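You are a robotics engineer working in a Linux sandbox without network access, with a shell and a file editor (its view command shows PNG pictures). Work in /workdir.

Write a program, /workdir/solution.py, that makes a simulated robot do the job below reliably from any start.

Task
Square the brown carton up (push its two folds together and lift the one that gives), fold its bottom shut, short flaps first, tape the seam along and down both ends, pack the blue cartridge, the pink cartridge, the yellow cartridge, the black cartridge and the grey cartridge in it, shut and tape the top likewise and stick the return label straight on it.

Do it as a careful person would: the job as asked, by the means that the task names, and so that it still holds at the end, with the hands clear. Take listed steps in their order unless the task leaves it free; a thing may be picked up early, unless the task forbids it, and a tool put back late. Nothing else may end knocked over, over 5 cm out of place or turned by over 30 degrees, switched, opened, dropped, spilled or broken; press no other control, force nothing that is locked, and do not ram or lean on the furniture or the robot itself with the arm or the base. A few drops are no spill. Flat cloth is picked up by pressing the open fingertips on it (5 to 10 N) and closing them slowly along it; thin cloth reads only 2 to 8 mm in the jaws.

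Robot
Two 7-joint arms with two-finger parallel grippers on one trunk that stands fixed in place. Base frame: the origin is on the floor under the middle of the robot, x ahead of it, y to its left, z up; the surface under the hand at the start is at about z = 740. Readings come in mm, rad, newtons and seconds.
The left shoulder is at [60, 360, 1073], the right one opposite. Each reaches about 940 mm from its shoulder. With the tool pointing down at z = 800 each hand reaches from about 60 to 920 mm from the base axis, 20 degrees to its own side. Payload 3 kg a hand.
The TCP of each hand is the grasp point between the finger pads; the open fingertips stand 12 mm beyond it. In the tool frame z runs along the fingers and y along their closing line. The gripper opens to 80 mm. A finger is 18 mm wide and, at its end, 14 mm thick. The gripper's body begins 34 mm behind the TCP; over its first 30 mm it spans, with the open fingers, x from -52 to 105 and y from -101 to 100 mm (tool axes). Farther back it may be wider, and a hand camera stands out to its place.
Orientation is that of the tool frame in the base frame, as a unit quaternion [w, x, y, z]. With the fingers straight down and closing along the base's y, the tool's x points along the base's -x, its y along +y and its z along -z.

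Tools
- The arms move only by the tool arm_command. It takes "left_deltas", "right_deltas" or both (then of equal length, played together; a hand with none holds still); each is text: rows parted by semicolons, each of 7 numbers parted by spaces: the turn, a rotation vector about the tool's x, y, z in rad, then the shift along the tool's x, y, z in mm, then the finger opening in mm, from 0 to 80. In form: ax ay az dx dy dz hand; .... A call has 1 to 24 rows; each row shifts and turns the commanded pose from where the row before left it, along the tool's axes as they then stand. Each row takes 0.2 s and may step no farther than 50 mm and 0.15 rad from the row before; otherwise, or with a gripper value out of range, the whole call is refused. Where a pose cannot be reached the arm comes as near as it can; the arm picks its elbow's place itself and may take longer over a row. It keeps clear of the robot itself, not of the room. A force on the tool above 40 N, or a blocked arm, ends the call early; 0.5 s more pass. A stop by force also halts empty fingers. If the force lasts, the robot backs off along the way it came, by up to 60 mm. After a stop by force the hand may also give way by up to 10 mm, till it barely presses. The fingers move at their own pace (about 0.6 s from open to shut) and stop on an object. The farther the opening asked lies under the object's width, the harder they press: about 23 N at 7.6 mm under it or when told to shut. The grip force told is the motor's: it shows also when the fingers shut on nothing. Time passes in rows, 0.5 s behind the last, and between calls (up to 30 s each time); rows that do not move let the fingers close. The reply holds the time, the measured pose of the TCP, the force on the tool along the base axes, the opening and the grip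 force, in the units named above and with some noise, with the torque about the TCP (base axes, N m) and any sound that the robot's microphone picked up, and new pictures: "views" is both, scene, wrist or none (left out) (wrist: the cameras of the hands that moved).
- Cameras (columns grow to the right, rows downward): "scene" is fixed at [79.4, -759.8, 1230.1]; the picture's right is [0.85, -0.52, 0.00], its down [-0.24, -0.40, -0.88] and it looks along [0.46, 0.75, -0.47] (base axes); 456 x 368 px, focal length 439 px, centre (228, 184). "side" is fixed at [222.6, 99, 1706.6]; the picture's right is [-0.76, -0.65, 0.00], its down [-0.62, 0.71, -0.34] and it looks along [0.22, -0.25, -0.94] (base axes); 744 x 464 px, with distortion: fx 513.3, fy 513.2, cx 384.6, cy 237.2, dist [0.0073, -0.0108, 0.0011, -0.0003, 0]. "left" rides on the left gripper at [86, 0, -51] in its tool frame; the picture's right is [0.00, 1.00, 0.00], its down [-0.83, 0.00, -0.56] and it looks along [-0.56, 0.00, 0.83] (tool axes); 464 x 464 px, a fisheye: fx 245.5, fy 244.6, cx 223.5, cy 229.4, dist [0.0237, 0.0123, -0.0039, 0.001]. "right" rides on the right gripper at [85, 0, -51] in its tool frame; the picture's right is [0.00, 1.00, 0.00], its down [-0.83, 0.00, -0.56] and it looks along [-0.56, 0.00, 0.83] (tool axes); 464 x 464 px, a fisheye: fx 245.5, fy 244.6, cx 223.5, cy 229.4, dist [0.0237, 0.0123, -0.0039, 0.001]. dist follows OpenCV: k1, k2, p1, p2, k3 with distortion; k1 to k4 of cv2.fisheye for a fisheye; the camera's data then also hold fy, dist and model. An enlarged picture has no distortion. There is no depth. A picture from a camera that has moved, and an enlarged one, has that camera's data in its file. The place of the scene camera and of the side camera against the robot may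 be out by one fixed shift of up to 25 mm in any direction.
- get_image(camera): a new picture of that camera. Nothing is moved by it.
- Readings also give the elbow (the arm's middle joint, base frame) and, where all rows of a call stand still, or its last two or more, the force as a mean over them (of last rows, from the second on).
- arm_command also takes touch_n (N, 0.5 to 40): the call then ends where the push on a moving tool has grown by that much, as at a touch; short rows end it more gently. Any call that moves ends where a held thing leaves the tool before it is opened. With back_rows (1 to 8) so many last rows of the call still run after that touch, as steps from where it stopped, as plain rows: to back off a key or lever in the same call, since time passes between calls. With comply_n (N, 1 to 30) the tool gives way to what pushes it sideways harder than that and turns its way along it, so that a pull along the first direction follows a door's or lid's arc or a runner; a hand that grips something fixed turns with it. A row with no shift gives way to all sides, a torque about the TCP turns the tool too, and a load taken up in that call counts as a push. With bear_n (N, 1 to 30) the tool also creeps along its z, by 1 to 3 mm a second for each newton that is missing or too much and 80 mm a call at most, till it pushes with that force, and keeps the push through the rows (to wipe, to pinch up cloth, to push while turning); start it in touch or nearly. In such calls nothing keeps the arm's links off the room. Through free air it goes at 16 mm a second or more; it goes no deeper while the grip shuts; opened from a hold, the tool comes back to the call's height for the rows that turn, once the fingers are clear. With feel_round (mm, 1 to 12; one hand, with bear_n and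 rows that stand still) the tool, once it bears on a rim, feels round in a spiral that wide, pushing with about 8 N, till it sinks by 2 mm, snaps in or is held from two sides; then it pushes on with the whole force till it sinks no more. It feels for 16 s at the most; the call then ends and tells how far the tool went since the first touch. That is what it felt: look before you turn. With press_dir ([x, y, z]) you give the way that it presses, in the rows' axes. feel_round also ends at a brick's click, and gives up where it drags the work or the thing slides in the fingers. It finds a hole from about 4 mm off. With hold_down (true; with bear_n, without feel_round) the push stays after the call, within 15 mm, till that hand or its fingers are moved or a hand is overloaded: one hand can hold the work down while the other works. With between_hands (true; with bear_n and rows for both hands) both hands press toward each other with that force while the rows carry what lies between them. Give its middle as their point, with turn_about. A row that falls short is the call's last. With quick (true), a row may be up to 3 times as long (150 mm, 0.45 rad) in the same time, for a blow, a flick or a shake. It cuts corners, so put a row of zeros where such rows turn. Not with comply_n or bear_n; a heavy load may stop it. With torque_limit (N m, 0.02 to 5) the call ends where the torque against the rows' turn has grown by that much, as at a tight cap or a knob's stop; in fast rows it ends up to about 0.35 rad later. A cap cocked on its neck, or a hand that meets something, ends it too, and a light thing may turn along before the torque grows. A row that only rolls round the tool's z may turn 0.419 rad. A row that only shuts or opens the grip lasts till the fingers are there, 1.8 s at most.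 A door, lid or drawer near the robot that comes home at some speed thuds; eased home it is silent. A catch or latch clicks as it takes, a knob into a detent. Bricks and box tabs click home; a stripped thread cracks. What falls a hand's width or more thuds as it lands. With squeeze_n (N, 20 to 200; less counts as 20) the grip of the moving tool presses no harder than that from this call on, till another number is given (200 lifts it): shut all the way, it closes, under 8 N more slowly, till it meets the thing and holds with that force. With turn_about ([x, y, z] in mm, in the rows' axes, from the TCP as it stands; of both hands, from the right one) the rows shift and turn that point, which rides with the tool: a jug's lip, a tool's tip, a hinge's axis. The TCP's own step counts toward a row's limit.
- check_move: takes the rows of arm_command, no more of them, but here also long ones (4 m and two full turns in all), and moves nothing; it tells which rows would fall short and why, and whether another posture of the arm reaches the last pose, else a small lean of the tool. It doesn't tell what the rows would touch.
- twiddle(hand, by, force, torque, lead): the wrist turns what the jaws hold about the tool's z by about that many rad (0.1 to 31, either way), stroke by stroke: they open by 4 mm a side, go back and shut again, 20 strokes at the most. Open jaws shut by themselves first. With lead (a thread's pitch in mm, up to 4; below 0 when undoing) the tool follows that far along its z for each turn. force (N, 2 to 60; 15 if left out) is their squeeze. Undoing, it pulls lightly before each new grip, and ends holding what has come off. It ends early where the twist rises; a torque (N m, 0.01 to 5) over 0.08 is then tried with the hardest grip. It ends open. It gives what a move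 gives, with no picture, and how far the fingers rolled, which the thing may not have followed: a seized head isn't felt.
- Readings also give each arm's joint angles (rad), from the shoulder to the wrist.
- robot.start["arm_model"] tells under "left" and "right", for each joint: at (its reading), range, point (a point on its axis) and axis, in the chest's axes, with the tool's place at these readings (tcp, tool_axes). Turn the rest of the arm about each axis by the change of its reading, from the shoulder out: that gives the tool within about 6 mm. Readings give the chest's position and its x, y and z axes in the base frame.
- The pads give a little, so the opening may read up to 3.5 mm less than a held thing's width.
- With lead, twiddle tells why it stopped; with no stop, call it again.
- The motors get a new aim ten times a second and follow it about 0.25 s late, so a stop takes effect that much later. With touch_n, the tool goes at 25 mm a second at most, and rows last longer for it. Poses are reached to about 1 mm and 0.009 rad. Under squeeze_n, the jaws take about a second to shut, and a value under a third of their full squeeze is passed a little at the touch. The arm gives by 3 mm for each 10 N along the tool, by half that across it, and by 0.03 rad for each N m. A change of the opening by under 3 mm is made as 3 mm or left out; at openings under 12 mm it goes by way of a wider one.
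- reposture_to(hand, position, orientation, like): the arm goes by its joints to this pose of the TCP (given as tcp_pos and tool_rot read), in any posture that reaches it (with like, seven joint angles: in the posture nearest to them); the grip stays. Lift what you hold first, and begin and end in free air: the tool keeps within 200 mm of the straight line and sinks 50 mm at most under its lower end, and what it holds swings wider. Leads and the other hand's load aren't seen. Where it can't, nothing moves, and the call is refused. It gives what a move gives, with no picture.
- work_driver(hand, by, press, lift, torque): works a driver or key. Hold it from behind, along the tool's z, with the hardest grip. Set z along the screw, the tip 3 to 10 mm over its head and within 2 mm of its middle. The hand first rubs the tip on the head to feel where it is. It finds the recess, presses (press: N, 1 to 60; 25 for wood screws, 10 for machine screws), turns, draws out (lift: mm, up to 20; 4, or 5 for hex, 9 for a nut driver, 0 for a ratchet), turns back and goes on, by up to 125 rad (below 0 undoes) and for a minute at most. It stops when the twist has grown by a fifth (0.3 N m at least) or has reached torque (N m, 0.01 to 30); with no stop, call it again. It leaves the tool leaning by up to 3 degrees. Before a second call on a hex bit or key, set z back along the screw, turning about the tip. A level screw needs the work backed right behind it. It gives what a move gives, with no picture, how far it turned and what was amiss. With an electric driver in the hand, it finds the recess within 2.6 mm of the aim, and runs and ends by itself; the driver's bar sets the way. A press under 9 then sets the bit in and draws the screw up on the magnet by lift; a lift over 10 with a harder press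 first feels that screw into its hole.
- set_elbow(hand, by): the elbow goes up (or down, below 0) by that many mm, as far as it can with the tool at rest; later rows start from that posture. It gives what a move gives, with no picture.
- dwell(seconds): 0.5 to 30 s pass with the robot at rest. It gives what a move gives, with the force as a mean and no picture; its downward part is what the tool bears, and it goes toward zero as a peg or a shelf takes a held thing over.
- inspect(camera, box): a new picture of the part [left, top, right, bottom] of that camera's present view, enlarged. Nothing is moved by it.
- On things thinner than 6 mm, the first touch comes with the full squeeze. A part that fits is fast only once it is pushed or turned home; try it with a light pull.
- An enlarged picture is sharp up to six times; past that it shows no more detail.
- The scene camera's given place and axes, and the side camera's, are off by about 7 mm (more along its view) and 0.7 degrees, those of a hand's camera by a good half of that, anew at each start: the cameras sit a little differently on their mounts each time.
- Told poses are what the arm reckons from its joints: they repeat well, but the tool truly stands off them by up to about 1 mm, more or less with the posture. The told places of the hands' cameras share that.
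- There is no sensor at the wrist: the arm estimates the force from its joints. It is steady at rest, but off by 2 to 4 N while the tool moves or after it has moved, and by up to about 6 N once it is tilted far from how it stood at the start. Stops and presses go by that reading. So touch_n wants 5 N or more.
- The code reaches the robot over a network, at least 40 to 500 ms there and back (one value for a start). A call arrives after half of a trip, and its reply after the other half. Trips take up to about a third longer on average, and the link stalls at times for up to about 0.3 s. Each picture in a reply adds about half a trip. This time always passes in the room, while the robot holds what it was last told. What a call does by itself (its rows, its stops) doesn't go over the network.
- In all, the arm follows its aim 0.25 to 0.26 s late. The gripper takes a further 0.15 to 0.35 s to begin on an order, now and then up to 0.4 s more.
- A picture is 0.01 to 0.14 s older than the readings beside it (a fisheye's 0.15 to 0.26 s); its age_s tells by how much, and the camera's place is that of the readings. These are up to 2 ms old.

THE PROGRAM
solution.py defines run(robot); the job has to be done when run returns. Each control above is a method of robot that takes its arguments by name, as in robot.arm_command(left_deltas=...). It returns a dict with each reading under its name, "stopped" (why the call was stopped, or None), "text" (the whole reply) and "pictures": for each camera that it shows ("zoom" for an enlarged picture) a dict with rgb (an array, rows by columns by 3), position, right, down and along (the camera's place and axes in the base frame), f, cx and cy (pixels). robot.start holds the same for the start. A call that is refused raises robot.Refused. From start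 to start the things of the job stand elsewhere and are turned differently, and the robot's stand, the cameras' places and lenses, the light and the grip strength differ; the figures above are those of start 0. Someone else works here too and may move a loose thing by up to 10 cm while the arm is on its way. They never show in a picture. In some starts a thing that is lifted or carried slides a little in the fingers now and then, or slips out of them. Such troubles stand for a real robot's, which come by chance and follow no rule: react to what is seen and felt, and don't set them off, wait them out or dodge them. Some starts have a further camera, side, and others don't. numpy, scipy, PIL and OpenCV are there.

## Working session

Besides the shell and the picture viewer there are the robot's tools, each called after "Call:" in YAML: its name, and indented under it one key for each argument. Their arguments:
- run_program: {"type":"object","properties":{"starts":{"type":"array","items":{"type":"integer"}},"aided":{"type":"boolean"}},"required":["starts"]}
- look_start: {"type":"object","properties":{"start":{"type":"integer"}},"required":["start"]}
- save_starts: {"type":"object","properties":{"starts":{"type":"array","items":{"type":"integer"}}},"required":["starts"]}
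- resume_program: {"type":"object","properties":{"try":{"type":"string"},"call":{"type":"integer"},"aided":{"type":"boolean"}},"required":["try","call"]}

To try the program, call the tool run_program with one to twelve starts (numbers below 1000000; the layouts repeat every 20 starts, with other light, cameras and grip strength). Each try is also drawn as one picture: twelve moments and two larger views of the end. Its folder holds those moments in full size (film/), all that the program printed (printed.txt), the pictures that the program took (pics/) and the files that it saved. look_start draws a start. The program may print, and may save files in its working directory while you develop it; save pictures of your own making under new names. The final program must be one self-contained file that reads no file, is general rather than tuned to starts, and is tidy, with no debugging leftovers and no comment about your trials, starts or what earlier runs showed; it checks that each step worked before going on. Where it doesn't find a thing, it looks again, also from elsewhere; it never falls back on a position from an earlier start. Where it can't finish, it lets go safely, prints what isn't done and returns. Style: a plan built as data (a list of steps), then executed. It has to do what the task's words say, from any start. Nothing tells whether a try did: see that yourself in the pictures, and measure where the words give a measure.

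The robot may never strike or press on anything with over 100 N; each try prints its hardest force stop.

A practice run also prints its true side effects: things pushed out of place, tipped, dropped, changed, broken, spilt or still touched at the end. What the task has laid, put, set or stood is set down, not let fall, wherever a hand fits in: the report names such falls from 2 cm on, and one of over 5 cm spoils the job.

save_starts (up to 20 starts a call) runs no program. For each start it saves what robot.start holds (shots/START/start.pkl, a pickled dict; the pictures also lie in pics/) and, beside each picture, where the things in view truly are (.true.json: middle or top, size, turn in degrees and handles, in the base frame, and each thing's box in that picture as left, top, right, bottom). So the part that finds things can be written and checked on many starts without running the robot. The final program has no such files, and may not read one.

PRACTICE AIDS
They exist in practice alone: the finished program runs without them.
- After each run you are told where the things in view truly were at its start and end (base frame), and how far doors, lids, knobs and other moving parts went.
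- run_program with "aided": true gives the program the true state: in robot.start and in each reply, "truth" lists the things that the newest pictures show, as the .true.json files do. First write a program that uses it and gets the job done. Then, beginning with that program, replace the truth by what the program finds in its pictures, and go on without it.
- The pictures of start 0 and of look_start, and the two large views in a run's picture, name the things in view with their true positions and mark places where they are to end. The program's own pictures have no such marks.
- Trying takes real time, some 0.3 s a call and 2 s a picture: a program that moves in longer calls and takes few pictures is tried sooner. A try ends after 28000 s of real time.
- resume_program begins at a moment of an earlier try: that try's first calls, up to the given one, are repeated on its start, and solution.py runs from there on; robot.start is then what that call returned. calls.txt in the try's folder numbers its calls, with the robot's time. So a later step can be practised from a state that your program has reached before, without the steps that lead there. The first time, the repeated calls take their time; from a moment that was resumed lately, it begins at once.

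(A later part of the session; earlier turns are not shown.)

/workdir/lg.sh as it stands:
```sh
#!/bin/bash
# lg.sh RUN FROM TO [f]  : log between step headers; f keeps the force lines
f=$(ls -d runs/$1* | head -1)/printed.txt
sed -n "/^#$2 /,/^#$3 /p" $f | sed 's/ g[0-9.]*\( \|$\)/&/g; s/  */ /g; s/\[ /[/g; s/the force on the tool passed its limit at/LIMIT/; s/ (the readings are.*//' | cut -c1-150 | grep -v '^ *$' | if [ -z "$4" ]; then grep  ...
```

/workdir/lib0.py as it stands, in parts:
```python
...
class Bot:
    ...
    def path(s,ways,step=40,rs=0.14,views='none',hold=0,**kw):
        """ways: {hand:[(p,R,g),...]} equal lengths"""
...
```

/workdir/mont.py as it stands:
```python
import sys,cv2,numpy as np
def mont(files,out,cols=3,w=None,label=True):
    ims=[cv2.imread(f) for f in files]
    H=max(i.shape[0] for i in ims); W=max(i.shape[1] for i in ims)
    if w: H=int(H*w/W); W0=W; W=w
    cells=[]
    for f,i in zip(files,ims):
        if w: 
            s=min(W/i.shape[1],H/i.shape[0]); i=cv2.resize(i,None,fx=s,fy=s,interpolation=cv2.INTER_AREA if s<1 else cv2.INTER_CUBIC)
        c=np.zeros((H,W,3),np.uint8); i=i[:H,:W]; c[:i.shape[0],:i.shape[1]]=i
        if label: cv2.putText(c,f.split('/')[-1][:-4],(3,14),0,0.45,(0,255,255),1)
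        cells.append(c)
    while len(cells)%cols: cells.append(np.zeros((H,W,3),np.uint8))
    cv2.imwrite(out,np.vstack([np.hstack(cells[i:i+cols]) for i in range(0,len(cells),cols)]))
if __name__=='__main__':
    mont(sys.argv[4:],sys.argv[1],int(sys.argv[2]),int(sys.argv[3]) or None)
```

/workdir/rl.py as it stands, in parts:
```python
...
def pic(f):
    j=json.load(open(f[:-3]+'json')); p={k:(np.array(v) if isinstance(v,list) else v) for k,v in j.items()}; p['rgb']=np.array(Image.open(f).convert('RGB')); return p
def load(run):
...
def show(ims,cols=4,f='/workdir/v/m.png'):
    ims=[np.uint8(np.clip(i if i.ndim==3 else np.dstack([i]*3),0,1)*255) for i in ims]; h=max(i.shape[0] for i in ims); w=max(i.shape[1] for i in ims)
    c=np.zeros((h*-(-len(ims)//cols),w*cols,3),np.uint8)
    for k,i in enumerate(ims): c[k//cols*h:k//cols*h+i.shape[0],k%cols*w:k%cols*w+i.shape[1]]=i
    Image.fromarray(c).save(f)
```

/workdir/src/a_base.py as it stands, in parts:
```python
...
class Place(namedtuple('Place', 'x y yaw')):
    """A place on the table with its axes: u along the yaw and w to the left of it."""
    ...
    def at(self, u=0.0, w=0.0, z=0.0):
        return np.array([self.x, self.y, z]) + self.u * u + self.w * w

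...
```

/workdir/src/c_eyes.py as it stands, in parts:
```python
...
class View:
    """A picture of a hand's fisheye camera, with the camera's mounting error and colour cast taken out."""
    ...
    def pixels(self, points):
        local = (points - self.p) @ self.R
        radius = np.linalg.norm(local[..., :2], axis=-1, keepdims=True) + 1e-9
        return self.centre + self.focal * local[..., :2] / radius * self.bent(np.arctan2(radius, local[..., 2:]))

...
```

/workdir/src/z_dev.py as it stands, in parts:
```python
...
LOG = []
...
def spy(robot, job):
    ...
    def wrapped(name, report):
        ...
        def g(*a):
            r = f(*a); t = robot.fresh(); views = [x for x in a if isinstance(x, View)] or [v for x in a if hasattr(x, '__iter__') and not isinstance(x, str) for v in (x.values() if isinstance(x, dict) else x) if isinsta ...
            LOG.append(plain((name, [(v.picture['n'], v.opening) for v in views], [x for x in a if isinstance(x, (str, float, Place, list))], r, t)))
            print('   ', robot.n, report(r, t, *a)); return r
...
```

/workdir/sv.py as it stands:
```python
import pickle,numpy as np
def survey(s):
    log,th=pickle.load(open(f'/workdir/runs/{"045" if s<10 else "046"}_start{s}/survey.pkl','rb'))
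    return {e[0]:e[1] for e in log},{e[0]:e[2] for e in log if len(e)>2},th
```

Call:
run_program:
  starts: [21,23,25,28]
  aided: true

```text
start 21: the program crashed; ended at 724 s after 329 calls; force stops 1, the hardest at 40 N; side effects: none; picture: runs/083_start21/film.png
truly, at the start (base frame, mm): brown carton middle [486.0, -236.0, 742.0], turned -95.0 degrees; blue cartridge middle [367.0, -19.0, 764.0], turned -90.0 degrees; brown carton inside top [442.0, -232.0, 818.0], turned -95.0 degrees; pink cartridge middle [422.0, -22.0, 764.0], turned -95.0 degrees; yellow cartridge middle [478.0, -24.0, 764.0], turned -91.0 degrees; black cartridge middle [535.0, -26.0, 764.0], turned -89.0 degrees; grey cartridge middle [590.0, -29.0, 764.0], turned -94.0 degrees; return label middle [462.0, 137.0, 815.0], turned -78.0 degrees; label feeder middle [495.0, 144.0, 777.0], turned -78.0 degrees; brown carton back top flap middle [561.0, -394.0, 751.0], turned to 0.0 degrees (shut 90.0, open 0.0); brown carton right top flap middle [554.0, -429.0, 744.0], turned to -0.0 degrees (shut 90.0, open 0.0); brown carton back wall middle [472.0, -386.0, 751.0], turned to 178.0 degrees (shut 90.0, open 0.0); brown carton front top flap middle [575.0, -245.0, 742.0], turned to 0.0 degrees (shut 90.0, open 0.0); brown carton right wall middle [469.0, -421.0, 744.0], turned to 2.0 degrees (shut 90.0, open 0.0); brown carton left top flap middle [574.0, -209.0, 748.0], turned to 0.0 degrees (shut 90.0, open 0.0); carton leaflet middle [809.0, -245.0, 873.0], turned -81.0 degrees
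truly, at the end (base frame, mm): brown carton middle [507.0, -353.0, 792.0], turned -113.0 degrees; blue cartridge middle [463.0, -342.0, 766.0], turned 67.0 degrees; brown carton inside top [436.0, -323.0, 748.0], turned -113.0 degrees; pink cartridge middle [422.0, -22.0, 764.0], turned -95.0 degrees; yellow cartridge middle [478.0, -24.0, 764.0], turned -91.0 degrees; black cartridge middle [535.0, -26.0, 764.0], turned -89.0 degrees; grey cartridge middle [590.0, -29.0, 764.0], turned -94.0 degrees; return label middle [462.0, 137.0, 815.0], turned -78.0 degrees; brown carton left top flap middle [480.0, -222.0, 878.0], turned to 0.0 degrees (shut 90.0, open 0.0); brown carton front top flap middle [541.0, -368.0, 849.0], turned to -81.2 degrees (shut 90.0, open 0.0); brown carton back top flap middle [329.0, -280.0, 846.0], turned to -86.8 degrees (shut 90.0, open 0.0); brown carton left wall middle [479.0, -221.0, 793.0], turned to 88.7 degrees (shut 90.0, open 0.0); brown carton right top flap middle [391.0, -427.0, 878.0], turned to -0.0 degrees (shut 90.0, open 0.0); brown carton back wall middle [364.0, -295.0, 793.0], turned to 91.3 degrees (shut 90.0, open 0.0); brown carton left bottom flap middle [465.0, -257.0, 746.0], turned to 89.9 degrees (shut 90.0, open 0.0); brown carton front bottom flap middle [471.0, -338.0, 742.0], turned to 90.2 degrees (shut 90.0, open 0.0)
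truly, parts that move: brown carton back top flap turns from 90 (shut) to 0 (open) degrees: 0 at the start, -145.5 to 0.3 on the way, -86.8 at the end; brown carton right top flap turns from 90 (shut) to 0 (open) degrees: -0 at the start, -0 to -0 on the way, -0 at the end; brown carton back wall turns from 90 (shut) to 0 (open) degrees: 178 at the start, 45 to 178 on the way, 91.3 at the end; brown carton front top flap turns from 90 (shut) to 0 (open) degrees: 0 at the start, -136.4 to 0.8 on the way, -81.2 at the end; brown carton right wall turns from 90 (shut) to 0 (open) degrees: 2 at the start, 2 to 135 on the way, 88.7 at the end; brown carton left top flap turns from 90 (shut) to 0 (open) degrees: 0 at the start, 0 to 0 on the way, 0 at the end; brown carton left wall turns from 90 (shut) to 0 (open) degrees: 2 at the start, 2 to 135 on the way, 88.7 at the end; brown carton back bottom flap turns from 90 (shut) to 0 (open) degrees: 0 at the start, -2 to 90.3 on the way, 89.8 at the end
 351 -292  898] F[-7  6  0] g59.8 r [ 518 -358  900] F[ 9 -5  0] g60.0 
    277 carton 0.74 (436 -326 -112) s88 L86 87 S92 90 err -1.4 1.7 -0.1 | wall 89 90 90 90 90
    282 tape 9 9 8 9 10 10 10 11 11 11 12 11 9 8 8 8
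#11 flip @282 t611
   285 l [ 491 -191  861] F[0 2 2] g59.7 r [ 381 -460  861] F[1 1 4] g59.8 
   286 l [ 484 -206  860] F[ 1 12  2] g60.0 r [ 388 -444  862] F[ -1 -10   3] g60.2 
   287 l [ 485 -210  935] F[ 4 10  2] g59.8 r [ 388 -442  935] F[  2 -10   3] g60.2 
   288 l [ 485 -209  915] F[ 2 11  2] g59.7 r [ 388 -442  916] F[ 0 -8  5] g60.0 
   289 l [ 486 -207  824] F[ 3 12  2] g59.7 r [ 388 -444  824] F[ 0 -9  4] g59.8 
   290 l [ 486 -207  802] F[ 5 13  7] g59.7 r [ 388 -444  802] F[ -1 -10   7] g59.8 
   291 l [ 493 -185  824] F[1 2 2] g59.7 r [ 378 -466  825] F[3 0 4] g59.8 
   292 l [ 493 -185 1070] F[1 2 2] g59.7 r [ 378 -467 1070] F[3 0 4] g59.8 
    297 carton 0.77 (439 -327 -113) s91 L1 1 S-1 1 err -0.1 1.6 -0.4 | wall 89 -0 0 0 -0
#12 spread @297 t650
   301 l [ 307 -270  812] F[-2  4  6] g40.3 r [ 573 -384  810] F[ 4 -2  3] g39.8 
    309 carton 0.67 (437 -324 -113) s91 L-85 -81 S-1 1 err -0.4 1.1 -0.3 | wall 89 -81 -87 0 -0
#13 pack @309 t681
    313 blue (367 -18 -92) err 1.3 -0.2 -1.5
    328 contents 27
Traceback (most recent call last):
  File "solution.py", line 1625, in run
    try: left = carry_out(job, [logged(i, s) for i, s in enumerate(PLAN)], first); print('LEFT', len(left))
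                ~~~~~~~~~^^^^^^^^^^^^^^^^^^^^^^^^^^^^^^^^^^^^^^^^^^^^^^^^^^^^^^^^
  File "solution.py", line 1500, in carry_out
    step.action(job, *step.arguments)
    ~~~~~~~~~~~^^^^^^^^^^^^^^^^^^^^^^
  File "solution.py", line 1616, in action
    pickle.dump((LOG, job.eyes.mounts, job.eyes.whites), open('log.pkl', 'wb'))
    ~~~~~~~~~~~^^^^^^^^^^^^^^^^^^^^^^^^^^^^^^^^^^^^^^^^^^^^^^^^^^^^^^^^^^^^^^^^
_pickle.PicklingError: Can't pickle <class '<run_path>.View'>: import of module '<run_path>' failed

Traceback (most recent call last):
  File "solution.py", line 1628, in run
    pickle.dump((LOG, job.eyes.mounts, job.eyes.whites), open('log.pkl', 'wb'))
    ~~~~~~~~~~~^^^^^^^^^^^^^^^^^^^^^^^^^^^^^^^^^^^^^^^^^^^^^^^^^^^^^^^^^^^^^^^^
_pickle.PicklingError: Can't pickle <class '<run_path>.View'>: import of module '<run_path>' failed

start 23: the program crashed; ended at 649 s after 291 calls; force stops 0; side effects: none; picture: runs/083_start23/film.png
truly, at the start (base frame, mm): brown carton middle [650.0, -215.0, 742.0], turned -105.0 degrees; blue cartridge middle [564.0, 48.0, 764.0], turned -90.0 degrees; brown carton inside top [607.0, -203.0, 818.0], turned -105.0 degrees; pink cartridge middle [620.0, 46.0, 764.0], turned -95.0 degrees; yellow cartridge middle [676.0, 44.0, 764.0], turned -91.0 degrees; black cartridge middle [732.0, 42.0, 764.0], turned -89.0 degrees; grey cartridge middle [788.0, 40.0, 764.0], turned -94.0 degrees; return label middle [646.0, 188.0, 815.0], turned -84.0 degrees; label feeder middle [679.0, 191.0, 777.0], turned -84.0 degrees; brown carton back bottom flap middle [525.0, -337.0, 751.0], turned to 0.0 degrees (shut 90.0, open 0.0); brown carton right bottom flap middle [519.0, -371.0, 744.0], turned to -0.0 degrees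 (shut 90.0, open 0.0); brown carton back wall middle [610.0, -360.0, 751.0], turned to 178.0 degrees (shut 90.0, open 0.0); brown carton front bottom flap middle [564.0, -192.0, 742.0], turned to 0.0 degrees (shut 90.0, open 0.0); cartridge tray middle [676.0, 44.0, 747.0], turned -92.0 degrees; brown carton left bottom flap middle [577.0, -159.0, 748.0], turned to 0.0 degrees (shut 90.0, open 0.0); brown carton left wall middle [659.0, -181.0, 748.0], turned to 2.0 degrees (shut 90.0, open 0.0)
truly, at the end (base frame, mm): brown carton middle [647.0, -267.0, 792.0], turned -106.0 degrees; blue cartridge middle [600.0, -264.0, 766.0], turned 76.0 degrees; brown carton inside top [573.0, -246.0, 748.0], turned -106.0 degrees; pink cartridge middle [620.0, 46.0, 764.0], turned -95.0 degrees; yellow cartridge middle [676.0, 44.0, 764.0], turned -91.0 degrees; black cartridge middle [732.0, 42.0, 764.0], turned -89.0 degrees; grey cartridge middle [788.0, 40.0, 764.0], turned -94.0 degrees; return label middle [646.0, 188.0, 815.0], turned -84.0 degrees; brown carton left top flap middle [604.0, -141.0, 878.0], turned to 0.0 degrees (shut 90.0, open 0.0); brown carton front top flap middle [683.0, -278.0, 851.0], turned to -77.5 degrees (shut 90.0, open 0.0); brown carton back top flap middle [461.0, -220.0, 843.0], turned to -91.0 degrees (shut 90.0, open 0.0); brown carton left wall middle [603.0, -141.0, 793.0], turned to 87.7 degrees (shut 90.0, open 0.0); brown carton right top flap middle [542.0, -356.0, 878.0], turned to -0.0 degrees (shut 90.0, open 0.0); brown carton back wall middle [498.0, -230.0, 793.0], turned to 92.3 degrees (shut 90.0, open 0.0); brown carton left bottom flap middle [594.0, -178.0, 746.0], turned to 89.9 degrees (shut 90.0, open 0.0);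 brown carton front bottom flap middle [610.0, -257.0, 742.0], turned to 90.2 degrees (shut 90.0, open 0.0)
truly, parts that move: brown carton back bottom flap turns from 90 (shut) to 0 (open) degrees: 0 at the start, -2 to 90.3 on the way, 89.8 at the end; brown carton right bottom flap turns from 90 (shut) to 0 (open) degrees: -0 at the start, -0 to 146.7 on the way, 89.9 at the end; brown carton back wall turns from 90 (shut) to 0 (open) degrees: 178 at the start, 45 to 178 on the way, 92.3 at the end; brown carton front bottom flap turns from 90 (shut) to 0 (open) degrees: 0 at the start, 0 to 90.3 on the way, 90.2 at the end; brown carton left bottom flap turns from 90 (shut) to 0 (open) degrees: 0 at the start, 0 to 149.6 on the way, 89.9 at the end; brown carton left wall turns from 90 (shut) to 0 (open) degrees: 2 at the start, 2 to 97 on the way, 87.7 at the end; brown carton back top flap turns from 90 (shut) to 0 (open) degrees: 0 at the start, -152.3 to 0.7 on the way, -91 at the end; brown carton front top flap turns from 90 (shut) to 0 (open) degrees: 0 at the start, -130.5 to 1.1 on the way, -77.5 at the end
.8 r [ 588 -417  900] F[ 2 -9 -1] g59.8 
   231 l [ 492 -233  898] F[-7  3  0] g59.8 r [ 667 -277  900] F[ 9 -3  1] g60.2 
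   235 r [ 543 -393 1199] F[1 4 1] g60.0 
    238 carton 0.63 (581 -253 -104) s87 L91 115 S78 113 err -2.6 0.3 -0.2 | wall 88 90 90 90 90
    243 tape 11 9 7 8 8 9 9 9 9 10 9 9 8 8 7 7
#11 flip @243 t535
   247 l [ 612 -128  861] F[-1  7 -1] g60.0 r [ 551 -378  862] F[ 0 -8 -1] g60.5 
   248 l [ 612 -130  935] F[0 6 0] g59.8 r [ 551 -375  934] F[-1 -6 -4] g60.5 
   249 l [ 614 -130  915] F[ 3  4 -2] g59.8 r [ 550 -375  916] F[-2 -6 -4] g60.0 
   250 l [ 614 -128  825] F[3 6 0] g59.8 r [ 550 -376  824] F[-4 -6  0] g60.0 
   251 l [ 614 -128  802] F[3 6 4] g59.5 r [ 550 -377  801] F[-2 -7  2] g60.0 
   253 l [ 618 -105 1070] F[ 1 -4 -2] g59.5 r [ 543 -400 1070] F[ 1  2 -1] g60.0 
    258 carton 0.73 (583 -251 -106) s93 L1 2 S1 3 err -1.6 0.9 -0.3 | wall 88 0 0 0 -0
#12 spread @258 t575
   262 l [ 444 -212  813] F[-1 -1  7] g39.8 r [ 723 -293  810] F[7 1 3] g39.0 
   267 r [ 545 -390 1200] F[3 3 0] g60.0 
    270 carton 0.58 (573 -247 -106) s93 L-92 -82 S2 3 err -1.9 0.2 -0.4 | wall 88 -78 -91 0 -0
#13 pack @270 t606
    274 blue (564 50 -90) err 0.2 0.0 0.0
   278 r [564  15 830] F[-1  3 -3] g23.5 
    289 contents 27
Traceback (most recent call last):
  File "solution.py", line 1625, in run
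    try: left = carry_out(job, [logged(i, s) for i, s in enumerate(PLAN)], first); print('LEFT', len(left))
                ~~~~~~~~~^^^^^^^^^^^^^^^^^^^^^^^^^^^^^^^^^^^^^^^^^^^^^^^^^^^^^^^^
  File "solution.py", line 1500, in carry_out
    step.action(job, *step.arguments)
    ~~~~~~~~~~~^^^^^^^^^^^^^^^^^^^^^^
  File "solution.py", line 1616, in action
    pickle.dump((LOG, job.eyes.mounts, job.eyes.whites), open('log.pkl', 'wb'))
    ~~~~~~~~~~~^^^^^^^^^^^^^^^^^^^^^^^^^^^^^^^^^^^^^^^^^^^^^^^^^^^^^^^^^^^^^^^^
_pickle.PicklingError: Can't pickle <class '<run_path>.View'>: import of module '<run_path>' failed

Traceback (most recent call last):
  File "solution.py", line 1628, in run
    pickle.dump((LOG, job.eyes.mounts, job.eyes.whites), open('log.pkl', 'wb'))
    ~~~~~~~~~~~^^^^^^^^^^^^^^^^^^^^^^^^^^^^^^^^^^^^^^^^^^^^^^^^^^^^^^^^^^^^^^^^
_pickle.PicklingError: Can't pickle <class '<run_path>.View'>: import of module '<run_path>' failed

start 25: the program crashed; ended at 685 s after 294 calls; force stops 0; side effects: none; picture: runs/083_start25/film.png
truly, at the start (base frame, mm): brown carton middle [534.0, -313.0, 742.0], turned -93.0 degrees; blue cartridge middle [394.0, -69.0, 764.0], turned -87.0 degrees; brown carton inside top [489.0, -310.0, 818.0], turned -93.0 degrees; pink cartridge middle [450.0, -68.0, 764.0], turned -92.0 degrees; yellow cartridge middle [506.0, -68.0, 764.0], turned -88.0 degrees; black cartridge middle [562.0, -67.0, 764.0], turned -86.0 degrees; grey cartridge middle [618.0, -66.0, 764.0], turned -91.0 degrees; return label middle [452.0, 94.0, 815.0], turned -101.0 degrees; label feeder middle [485.0, 87.0, 777.0], turned -101.0 degrees; brown carton left bottom flap middle [451.0, -273.0, 748.0], turned to 0.0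 degrees (shut 90.0, open 0.0); brown carton left wall middle [536.0, -278.0, 748.0], turned to 2.0 degrees (shut 90.0, open 0.0); brown carton front bottom flap middle [445.0, -308.0, 742.0], turned to 0.0 degrees (shut 90.0, open 0.0); cartridge tray middle [506.0, -68.0, 747.0], turned -89.0 degrees; brown carton left top flap middle [621.0, -283.0, 748.0], turned to 0.0 degrees (shut 90.0, open 0.0); brown carton front top flap middle [622.0, -318.0, 742.0], turned to 0.0 degrees (shut 90.0, open 0.0); brown carton back bottom flap middle [436.0, -457.0, 751.0], turned to 0.0 degrees (shut 90.0, open 0.0)
truly, at the end (base frame, mm): brown carton middle [506.0, -397.0, 792.0], turned -115.0 degrees; blue cartridge middle [460.0, -387.0, 766.0], turned 65.0 degrees; brown carton inside top [437.0, -365.0, 748.0], turned -115.0 degrees; pink cartridge middle [450.0, -68.0, 764.0], turned -92.0 degrees; yellow cartridge middle [506.0, -68.0, 764.0], turned -88.0 degrees; black cartridge middle [562.0, -67.0, 764.0], turned -86.0 degrees; grey cartridge middle [618.0, -66.0, 764.0], turned -91.0 degrees; return label middle [452.0, 94.0, 815.0], turned -101.0 degrees; brown carton left top flap middle [484.0, -264.0, 877.0], turned to 0.0 degrees (shut 90.0, open 0.0); brown carton front top flap middle [540.0, -413.0, 848.0], turned to -82.2 degrees (shut 90.0, open 0.0); brown carton back top flap middle [332.0, -318.0, 847.0], turned to -83.8 degrees (shut 90.0, open 0.0); brown carton left wall middle [484.0, -264.0, 792.0], turned to 89.0 degrees (shut 90.0, open 0.0); brown carton right top flap middle [389.0, -467.0, 877.0], turned to -0.0 degrees (shut 90.0, open 0.0); brown carton back wall middle [366.0, -334.0, 792.0], turned to 91.0 degrees (shut 90.0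, open 0.0); brown carton left bottom flap middle [468.0, -299.0, 746.0], turned to 89.9 degrees (shut 90.0, open 0.0); brown carton front bottom flap middle [472.0, -381.0, 742.0], turned to 90.2 degrees (shut 90.0, open 0.0)
truly, parts that move: brown carton left bottom flap turns from 90 (shut) to 0 (open) degrees: 0 at the start, 0 to 144 on the way, 89.9 at the end; brown carton left wall turns from 90 (shut) to 0 (open) degrees: 2 at the start, 2 to 135 on the way, 89 at the end; brown carton front bottom flap turns from 90 (shut) to 0 (open) degrees: 0 at the start, 0 to 90.3 on the way, 90.2 at the end; brown carton left top flap turns from 90 (shut) to 0 (open) degrees: 0 at the start, 0 to 0 on the way, 0 at the end; brown carton front top flap turns from 90 (shut) to 0 (open) degrees: 0 at the start, -137.8 to 1.1 on the way, -82.2 at the end; brown carton back bottom flap turns from 90 (shut) to 0 (open) degrees: 0 at the start, -2.1 to 90.4 on the way, 90 at the end; brown carton back wall turns from 90 (shut) to 0 (open) degrees: 178 at the start, 45 to 178 on the way, 91 at the end; brown carton back top flap turns from 90 (shut) to 0 (open) degrees: 0 at the start, -140.6 to 0.5 on the way, -83.8 at the end
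0.72 (437 -329 -140) s88 L85 92 S88 91 err -0.9 0.2 0.9 | wall 89 90 90 90 94
   233 l [ 379 -260  899] F[-8 10  3] g59.7 r [ 494 -398  901] F[  8 -11  -3] g60.0 
   234 l [ 352 -332  898] F[-10   6   1] g60.0 r [ 517 -404  901] F[ 8 -5 -2] g60.0 
    241 carton 0.69 (436 -367 -114) s89 L87 87 S85 83 err -1.3 0.6 -0.0 | wall 89 90 90 90 94
    246 tape 9 8 8 9 9 9 10 10 10 10 10 10 8 8 8 8
#11 flip @246 t564
   250 l [ 489 -249  860] F[ 3 10  1] g60.0 r [ 384 -483  862] F[-4 -8  1] g60.0 
   251 l [ 489 -252  934] F[4 8 2] g59.8 r [ 386 -481  934] F[-6 -8 -1] g60.0 
   252 l [ 489 -251  915] F[4 9 1] g59.8 r [ 385 -481  916] F[-6 -5  1] g60.0 
   253 l [ 489 -250  824] F[4 7 1] g59.8 r [ 384 -483  825] F[-6 -7  0] g60.0 
   254 l [ 490 -250  801] F[4 7 4] g59.7 r [ 384 -483  801] F[-7 -5  4] g60.0 
   256 l [ 498 -229 1070] F[ 0 -1  1] g59.7 r [ 374 -506 1070] F[-4  3 -1] g60.0 
    261 carton 0.76 (437 -367 -115) s92 L2 1 S-1 1 err -0.0 0.4 0.1 | wall 89 -0 0 0 -0
#12 spread @261 t606
   265 l [ 306 -307  811] F[-5  3  4] g39.7 r [ 570 -428  811] F[2 0 3] g39.8 
    273 carton 0.61 (436 -366 -115) s92 L-84 -82 S-1 1 err 0.1 0.0 -0.2 | wall 89 -82 -84 0 -0
#13 pack @273 t640
    277 blue (394 -68 -87) err 1.2 0.3 0.0
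    292 contents 27
Traceback (most recent call last):
  File "solution.py", line 1625, in run
    try: left = carry_out(job, [logged(i, s) for i, s in enumerate(PLAN)], first); print('LEFT', len(left))
                ~~~~~~~~~^^^^^^^^^^^^^^^^^^^^^^^^^^^^^^^^^^^^^^^^^^^^^^^^^^^^^^^^
  File "solution.py", line 1500, in carry_out
    step.action(job, *step.arguments)
    ~~~~~~~~~~~^^^^^^^^^^^^^^^^^^^^^^
  File "solution.py", line 1616, in action
    pickle.dump((LOG, job.eyes.mounts, job.eyes.whites), open('log.pkl', 'wb'))
    ~~~~~~~~~~~^^^^^^^^^^^^^^^^^^^^^^^^^^^^^^^^^^^^^^^^^^^^^^^^^^^^^^^^^^^^^^^^
_pickle.PicklingError: Can't pickle <class '<run_path>.View'>: import of module '<run_path>' failed

Traceback (most recent call last):
  File "solution.py", line 1628, in run
    pickle.dump((LOG, job.eyes.mounts, job.eyes.whites), open('log.pkl', 'wb'))
    ~~~~~~~~~~~^^^^^^^^^^^^^^^^^^^^^^^^^^^^^^^^^^^^^^^^^^^^^^^^^^^^^^^^^^^^^^^^
_pickle.PicklingError: Can't pickle <class '<run_path>.View'>: import of module '<run_path>' failed

start 28: the program ran to its end; ended at 794 s after 359 calls; force stops 0; side effects: return carton front bottom is still touched; return gun is still touched; carton leaflet is still touched; picture: runs/083_start28/film.png
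truly, at the start (base frame, mm): brown carton middle [465.0, -238.0, 742.0], turned -118.0 degrees; blue cartridge middle [440.0, -8.0, 764.0], turned -87.0 degrees; brown carton inside top [426.0, -217.0, 818.0], turned -118.0 degrees; pink cartridge middle [496.0, -7.0, 764.0], turned -92.0 degrees; yellow cartridge middle [552.0, -6.0, 764.0], turned -88.0 degrees; black cartridge middle [608.0, -4.0, 764.0], turned -86.0 degrees; grey cartridge middle [664.0, -3.0, 764.0], turned -91.0 degrees; return label middle [408.0, 146.0, 815.0], turned -94.0 degrees; label feeder middle [441.0, 144.0, 777.0], turned -94.0 degrees; brown carton back wall middle [395.0, -370.0, 751.0], turned to 178.0 degrees (shut 90.0, open 0.0); brown carton back top flap middle [473.0, -412.0, 751.0], turned to 0.0 degrees (shut 90.0, open 0.0); brown carton front top flap middle [544.0, -279.0, 742.0], turned to 0.0 degrees (shut 90.0, open 0.0); brown carton left wall middle [482.0, -207.0, 748.0], turned to 2.0 degrees (shut 90.0, open 0.0); brown carton left top flap middle [557.0, -247.0, 748.0], turned to 0.0 degrees (shut 90.0, open 0.0); brown carton back bottom flap middle [316.0, -328.0, 751.0], turned to 0.0 degrees (shut 90.0, open 0.0); brown carton front bottom flap middle [387.0, -196.0, 742.0], turned to 0.0 degrees (shut 90.0, open 0.0)
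truly, at the end (base frame, mm): brown carton middle [394.0, -267.0, 866.0], turned -139.0 degrees; blue cartridge middle [440.0, -8.0, 764.0], turned -87.0 degrees; brown carton inside top [445.0, -325.0, 911.0], turned -139.0 degrees; pink cartridge middle [496.0, -7.0, 764.0], turned -92.0 degrees; yellow cartridge middle [552.0, -6.0, 764.0], turned -88.0 degrees; black cartridge middle [608.0, -4.0, 764.0], turned -86.0 degrees; grey cartridge middle [664.0, -3.0, 764.0], turned -91.0 degrees; return label middle [408.0, 146.0, 815.0], turned -94.0 degrees; brown carton front bottom flap middle [419.0, -296.0, 917.0], turned to 90.3 degrees (shut 90.0, open 0.0); green tape gun middle [631.0, -160.0, 1002.0], turned -138.0 degrees; brown carton left bottom flap middle [498.0, -277.0, 913.0], turned to 90.0 degrees (shut 90.0, open 0.0); brown carton back bottom flap middle [467.0, -356.0, 917.0], turned to 89.8 degrees (shut 90.0, open 0.0); brown carton left wall middle [527.0, -252.0, 866.0], turned to 88.5 degrees (shut 90.0, open 0.0); brown carton back wall middle [492.0, -385.0, 866.0], turned to 91.5 degrees (shut 90.0, open 0.0); brown carton front top flap middle [394.0, -267.0, 778.0], turned to 0.6 degrees (shut 90.0, open 0.0); brown carton left top flap middle [527.0, -252.0, 782.0], turned to 0.0 degrees (shut 90.0, open 0.0)
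truly, parts that move: brown carton back wall turns from 90 (shut) to 0 (open) degrees: 178 at the start, 45 to 178 on the way, 91.5 at the end; brown carton back top flap turns from 90 (shut) to 0 (open) degrees: 0 at the start, 0 to 0.5 on the way, 0.4 at the end; brown carton front top flap turns from 90 (shut) to 0 (open) degrees: 0 at the start, -0.7 to 1 on the way, 0.6 at the end; brown carton left wall turns from 90 (shut) to 0 (open) degrees: 2 at the start, 2 to 99.6 on the way, 88.5 at the end; brown carton left top flap turns from 90 (shut) to 0 (open) degrees: 0 at the start, 0 to 0 on the way, 0 at the end; brown carton back bottom flap turns from 90 (shut) to 0 (open) degrees: 0 at the start, -2 to 90.3 on the way, 89.8 at the end; brown carton front bottom flap turns from 90 (shut) to 0 (open) degrees: 0 at the start, 0 to 90.3 on the way, 90.3 at the end; brown carton right bottom flap turns from 90 (shut) to 0 (open) degrees: -0 at the start, -0 to 152.1 on the way, 90.8 at the end
hand): the arm was blocked (hand on something outside); the commanded pose is now the
FAILED 359 [('tape', 1319), ('run', 1286)]
stopped in row 23 (right hand): the arm was blocked (hand on something outside); the commanded pose is now the measured one
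                                                                                                                                                                                                                                                                                                                                                                                                                                                                                                                                                                                                                                                                                                                                                                                                                                                                                                                                                                                                                                                                                                                                                                                                                                                                                                                                                                                                                                                                                                                                                                                                                                                                                                                                                                                                                                                                                                                                                                                                                                                                                
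END t793 [(8, 'stopped in row 23 (right hand): the arm was blocke'), (8, 'stopped in row 24 (right hand): the arm was blocke'), (8, 'stopped in row 24 (right hand): the arm was blocke'), (8, 'stopped in row 23 (right hand): the arm was blocke')]
```

```bash
cd /workdir; sed -i 's/\[x for x in a if isinstance(x, (str, float, Place, list))\]/[x for x in a if isinstance(x, (str, float, Place, list)) and not (isinstance(x, list) and isinstance(x[0], View))]/' src/z_dev.py; ./lg.sh 083_start28 7 7 f | head -40; for s in 21 23 25; do echo == $s; grep -E "^#|FAIL|Could|LIMIT|stopped|droop|gun \(" runs/083_start$s/printed.txt | sed 's/  */ /g' | cut -c1-130 | awk '/^#/{printf "%s ",$1;next}{print}' ; done; python3 mont.py v/m.png 1 800 runs/083_start28/film/11*
```

```text
#7 take_gun @147 t301
 150 l [334 -265 899] F[0 0 1] g60.0 r [536 -337 899] F[0 4 3] g60.0 
 151 l [350 -272 899] F[-11 5 2] g60.1 r [520 -332 901] F[12 -2 2] g59.9 
 152 l [379 -260 899] F[-10 9 3] g60.0 r [492 -401 901] F[9 -6 1] g60.0 
 154 l [367 -245 1071] F[0 0 0] g60.0 r [502 -415 1070] F[0 5 -1] g60.0 
 159 carton 0.70 (435 -330 -141) s87 L52 54 S89 84 err -0.8 0.5 0.2 | wall 88 52 53 88 91
 163 gun (356 -653 10) err -0.2 0.1 -0.4
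 167 r [409 -645 800] F[0 2 -5] g21.8 
 168 r [409 -644 1070] F[0 3 -3] g21.8 
 169 droop 0.2 true -0.2 c [-31.1 16.9 1.2] grasp 54.0
#8 tape @169 t344
 173 l [399 -286 933] F[-3 0 19] g70.0 
 176 r [461 -311 1247] F[0 2 -6] g21.8 
 177 droop 0.1 true -0.4 c [-31. 17.5 0.9] grasp 54.0
 178 r [543 -270 1169] F[-1 3 -5] g21.8 
 183 r [530 -255 1105] F[1 1 7] g21.8 
 184 r [392 -366 1106] F[2 4 7] g21.8 
 185 r [369 -386 1106] F[2 3 7] g21.8 
 188 r [232 -498 1010] F[-5 -3 -4] g21.8 
 189 r [232 -497 984] F[-6 -2 -3] g21.8 
 190 r [275 -462 1022] F[0 1 -5] g21.8 
 192 r [405 -356 1218] F[1 2 -5] g21.8 
 193 r [415 -348 1222] F[-1 2 -4] g21.8 
 194 droop -0.0 true -0.5 c [-30.7 17.2 1. ] grasp 53.4
 195 r [632 -172 1037] F[1 2 -5] g21.8 stopped in row 23 (right hand): the arm was blocked (hand on something outside); the commanded pose is now the
FAILED 195 [('tape', 1319), ('run', 1286)]
Could not tape the bottom: stopped in row 23 (right hand): the arm was blocked (hand on something outside); the commanded pose is now the measured one
 196 r [632 -172 1246] F[-1 4 -6] g21.8 
 198 r [409 -645 1247] F[1 3 -3] g21.8 
 202 droop 1.5 true 1.1 c [-30.5 17.5 1.8] grasp 53.4
 203 r [409 -645 1070] F[1 4 -4] g21.8 
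 204 r [409 -645 794] F[0 4 -2] g21.8 
 208 r [409 -645 1070] F[1 4 1] g44.9 
#7 take_gun @209 t447
#7 take_gun @265 t577
 270 carton 0.71 (440 -328 -139) s87 L90 93 S91 90 err -1.2 0.5 0.8 | wall 88 90 90 90 91
 273 r [410 -644 941] F[2 4 1] g79.9 
 274 gun (355 -653 10) err -0.2 -1.0 0.6
 275 r [408 -644 820] F[1 4 1] g44.9 
 278 r [408 -644 800] F[0 3 -4] g21.8 
== 21
#0  21 gun (364 -704 13)
#1 #2 #3  64 r [ 438 -505 903] F[1 0 6] g16.3 stopped in row 11 (right hand): the force on the tool passed its limit at 40 N (the readings 
FAILED 64 [('overfold', 1170), ('move', 280)]
Could not square the carton: stopped in row 11 (right hand): the force on the tool passed its limit at 40 N (the readings are from
#2 #3 #4 FAILED 106 [('stand_up', 1179), ('slide_to', 1253)]
Could not stand the carton bottom up: the carton did not slide along
#2 #3 #4 #5 #6 #7  193 gun (365 -706 14) err -1.5 -0.0 -0.1
 199 droop 1.1 true 0.1 c [-31.8 17.5 1.1] grasp 54.0
#8  207 droop 0.9 true 0.4 c [-33.2 17.4 1.6] grasp 54.0
 223 droop 1.5 true 0.0 c [-31.9 17.6 1.2] grasp 52.3
#9  250 droop 0.9 true 0.3 c [-32.2 16.3 1.5] grasp 53.6
 253 r [ 417 -694 770] F[ 1 0 -4] g21.9 stopped in row 10 (right hand): the force on the tool changed by as much as was asked; the
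 259 gun (365 -707 14) err -1.3 0.5 -0.4
#10 #11 #12 #13 == 23
#0  21 gun (636 -606 3)
#1 #2 #3 #4 #5 #6 #7  156 gun (637 -609 3) err -2.2 0.9 -0.5
 162 droop 0.5 true -0.2 c [-32.2 16.8 0.4] grasp 54.0
#8  169 droop 1.0 true 0.6 c [-33.2 16.9 1.9] grasp 54.0
 185 droop 0.9 true -0.1 c [-33. 17.4 0.7] grasp 52.1
#9  211 droop 0.1 true -0.5 c [-33.7 16.9 0.8] grasp 52.2
 220 gun (636 -608 2) err -1.9 -0.2 0.3
#10 #11 #12 #13 == 25
#0  21 gun (428 -668 -28)
#1 #2 #3 #4 #5 #6 #7  156 gun (426 -671 -27) err -1.1 -0.3 0.3
 162 droop -0.2 true -0.4 c [-31.5 17.6 0.6] grasp 54.0
#8  170 droop 0.3 true -0.2 c [-32.1 17.1 0.8] grasp 54.0
 186 droop 0.3 true -0.5 c [-31.1 17.2 0.6] grasp 51.7
#9  214 droop 0.0 true -0.4 c [-31.5 17. 0.5] grasp 53.0
 223 gun (425 -671 -27) err -1.0 -0.7 0.3
#10 #11 #12 #13 
```

View /workdir/v/m.png

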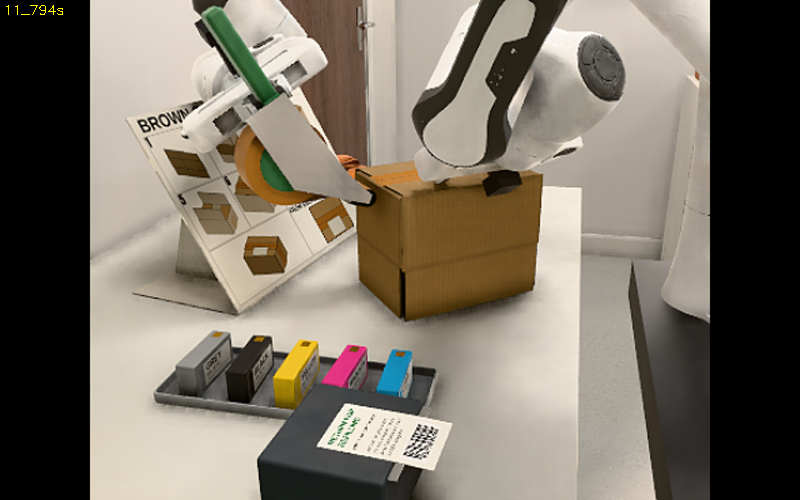

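```bash
cd /workdir; cat > t5.py <<'E'
from rl import *
from sv import survey
F={}
def add(n,t):
    if t['name'].endswith('leaflet'): F.setdefault(n%20,{})[t['name']]=t
for f in glob.glob('runs/*/log.pkl'):
    try: L=pickle.load(open(f,'rb'))[0]
    except Exception: continue
    for e in L:
        for t in e[-1].values(): add(int(f.split('start')[1].split('/')[0]),t)
for s in range(20):
    for t in survey(s)[2].values(): add(s,t)
    for f in glob.glob('shots/%d/**/*.true.json'%s,recursive=True):
        j=json.load(open(f))
        for t in (j if isinstance(j,list) else j.get('things',[])): add(s,t)
for s in range(20):
    th,g,e=pickle.load(open('v/layout%d.pkl'%s,'rb'))
    print(s,'edge %d %d'%(e[0],e[2]),'carton' ,th['brown carton']['centre'][:2],'mock has',('carton leaflet' in th),[(k[:6],v['centre'],v['yaw'],v.get('size')) for k,v in F.get(s,{}).items() if k[:6]=='carton'])
pickle.dump(F,open('leaflets.pkl','wb'))
E
python3 t5.py
```

```text
0 edge 246 0 carton [444.0, -182.0] mock has True [('carton', [828.0, -72.0, 873.0], -74.0, [420.0, 193.0, 265.0])]
1 edge 249 1 carton [486.0, -236.0] mock has True [('carton', [809.0, -245.0, 873.0], -81.0, [420.0, 193.0, 265.0])]
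2 edge 296 0 carton [537.0, -194.0] mock has True [('carton', [843.0, -199.0, 873.0], -105.0, [420.0, 193.0, 265.0])]
3 edge 445 0 carton [650.0, -215.0] mock has False []
4 edge 348 0 carton [569.0, -168.0] mock has False []
5 edge 297 1 carton [534.0, -313.0] mock has True [('carton', [878.0, -279.0, 873.0], -82.0, [420.0, 193.0, 265.0])]
6 edge 348 0 carton [520.0, -194.0] mock has False []
7 edge 346 1 carton [558.0, -221.0] mock has False []
8 edge 250 0 carton [465.0, -238.0] mock has True [('carton', [759.0, -382.0, 873.0], -99.0, [420.0, 193.0, 265.0])]
9 edge 297 0 carton [512.0, -173.0] mock has True [('carton', [878.0, -210.0, 873.0], -77.0, [420.0, 193.0, 265.0])]
10 edge 252 1 carton [413.0, -208.0] mock has True [('carton', [794.0, -246.0, 873.0], -89.0, [420.0, 193.0, 265.0])]
11 edge 299 1 carton [449.0, -223.0] mock has True [('carton', [861.0, -165.0, 873.0], -105.0, [420.0, 193.0, 265.0])]
12 edge 245 0 carton [436.0, -182.0] mock has True [('carton', [783.0, -204.0, 873.0], -91.0, [420.0, 193.0, 265.0])]
13 edge 247 0 carton [446.0, -76.0] mock has True [('carton', [811.0, -105.0, 873.0], -105.0, [420.0, 193.0, 265.0])]
14 edge 349 0 carton [538.0, -163.0] mock has True [('carton', [906.0, -271.0, 873.0], -80.0, [420.0, 193.0, 265.0])]
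15 edge 245 0 carton [461.0, -229.0] mock has True [('carton', [809.0, -299.0, 873.0], -105.0, [420.0, 193.0, 265.0])]
16 edge 442 0 carton [679.0, -208.0] mock has False []
17 edge 349 0 carton [551.0, -167.0] mock has True [('carton', [916.0, -266.0, 873.0], -102.0, [420.0, 193.0, 265.0])]
18 edge 297 0 carton [514.0, -165.0] mock has True [('carton', [842.0, -234.0, 873.0], -103.0, [420.0, 193.0, 265.0])]
19 edge 250 1 carton [475.0, -150.0] mock has True [('carton', [801.0, -193.0, 873.0], -95.0, [420.0, 193.0, 265.0])]
```

```bash
cd /workdir; cat off.py; sed -n 1,14p o2.py; python3 - <<'E'
from PIL import Image
a=Image.open('runs/083_start28/film.png'); print(a.size); W,H=a.size
a.crop((0,int(H*0.55),W,H)).save('v/m.png')
E
```

```text
import sys,pickle,numpy as np
src=''.join(open('/workdir/src/%s.py'%n).read() for n in('a_base','b_arms','d_poses'))
exec(src)
from lib0 import ARM
np.set_printoptions(precision=2,suppress=True,linewidth=200)
K={h:Kinematics(ARM[h],np.array([0,0,1073.])) for h in HANDS}
def spheres(h,q):
    p,R,pts,ax=K[h].forward(np.array([q],float)); p,R,pts,ax=p[0],R[0],pts[0],ax[0]
    fore=pts[4]-ax[4]*np.sign(ax[4]@(pts[4]-pts[3]))*384
    chain=[(pts[0]-Z*300,75),(pts[0],75),(pts[2],68),(pts[3],72),(fore,68),((fore+pts[4])/2,62),(pts[4],62),(pts[6],52),(p-100*R[:,2],45)]
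    out=[]
    for (a,r),(b,r2) in zip(chain,chain[1:]):
        for t in np.linspace(0,1,max(2,int(np.linalg.norm(b-a)/40))): out.append([*(a+(b-a)*t),r+(r2-r)*t])
    for y in(-75,-37,0,37,75): out.append([*(p+R@[0,y,-65]),28])
    out.append([*(p+R@[85,0,-62]),20])
    return np.array(out)
def gap(ql,qr):
    a,b=spheres('left',ql),spheres('right',qr)
    d=np.linalg.norm(a[:,None,:3]-b[None,:,:3],axis=2)-a[:,None,3]-b[None,:,3]
    return d.min()
def own(h,q):
    a=spheres(h,q); c=a[:9]; w=a[-12:]
    return (np.linalg.norm(c[:,None,:3]-w[None,:,:3],axis=2)-c[:,None,3]-w[None,:,3]).min()
def track(h,path):
    q,c=K[h].posture(path); qs=[]; q=q[None]
    for p in path: q,_=K[h].solve(p,q,16); qs.append(q[0])
    return qs,c
def pair(paths):
    t={h:track(h,paths[h]) for h in paths}; n=max(len(t[h][0]) for h in t)
    g=min(gap(t['left'][0][min(i,len(t['left'][0])-1)],t['right'][0][min(i,len(t['right'][0])-1)]) for i in range(n)) if len(t)>1 else 999
    return [round(float(t[h][1]),1) for h in t],int(g),int(min(own(h,q) for h in t for q in t[h][0]))
if __name__=='__main__':
    print(gap([1.253, 0.972, -0.017, 0.963, -0.602, 1.557, -0.995],[0.204, 0.778, -0.086, 1.182, 1.344, 2.178, 1.515]))
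    from sv import survey
    for s in range(20):
        th=survey(s)[2]; g=th.get('green tape gun'); t=th.get('cartridge tray'); lf=th.get('carton leaflet')
        cs=[th[c+' cartridge'] for c in('blue','pink','yellow','black','grey')]
        yl=min(c['centre'][1] for c in cs)-58
        if g:
            P=Place(*g['centre'][:2],g['yaw']).shifted(-84.7,-17); yr=max(P.at(120,25)[1]+52,P.at(-61,10)[1],P.at(223,-32)[1]+12)
        else: yr=np.nan
        print(s,'tray',int(yl),'gun',round(yr),'mid',round((yl+yr)/2),'gap',round(yl-yr)) if g else print(s,'tray',yl)
from off import *
from sv import survey
def handpts():
    P=[]
    for x in(-20,20):
        for y in np.linspace(-101,101,11):
            for z in(-34,-60,-100): P.append((x,y,z))
    for y in(-16,16):
        for z in(-44,-55,-66,-78): P+= [(-52,y,z),(-40,y,z)]
    for y in(-13,13): P+=[(105,y,-66),(90,y,-47),(71,y,-60)]
    for a in range(0,360,30):
        for z in(-100,-130,-170,-200): P.append((45*cos(a),45*sin(a),z))
    return np.array(P,float)
HP=handpts()
(1280, 1000)
```

View /workdir/v/m.png

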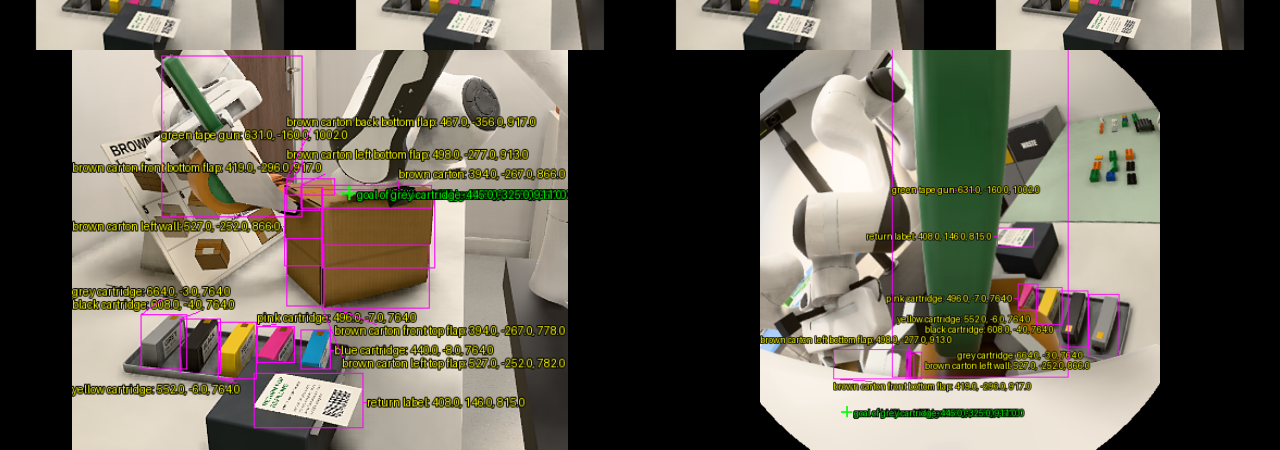

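```bash
cd /workdir; cat > t6.py <<'E'
from rl import *
d='runs/083_start28'; LOG,M,W=pickle.load(open(d+'/log.pkl','rb'))
fs=sorted(glob.glob(d+'/pics/*.png'),key=lambda f:int(os.path.basename(f).split('_')[0])); fs=[f for f in fs if not os.path.basename(f).startswith('000')][:8]
L=Place(759,-382,-9); ims=[]
for f in fs:
    h='left' if 'left' in f else 'right'; v=View(pic(f),80,M[h],W[h]); im=np.clip(v.rgb*0.8,0,1).copy()
    for a,b in (((-96,-210,740),(-96,210,740)),((96,-210,1005),(96,210,1005)),((-96,-210,740),(96,-210,1005)),((-96,210,740),(96,210,1005))):
        P=np.linspace(L.at(*a),L.at(*b),60)
        for x,y in v.pixels(P):
            if 0<x<463 and 0<y<463: im[int(y),int(x)]=(1,0,1)
    if h=='right' or len(ims)<2: ims.append(im)
show(ims,3)
E
python3 t6.py
```

```text
(no output)
```

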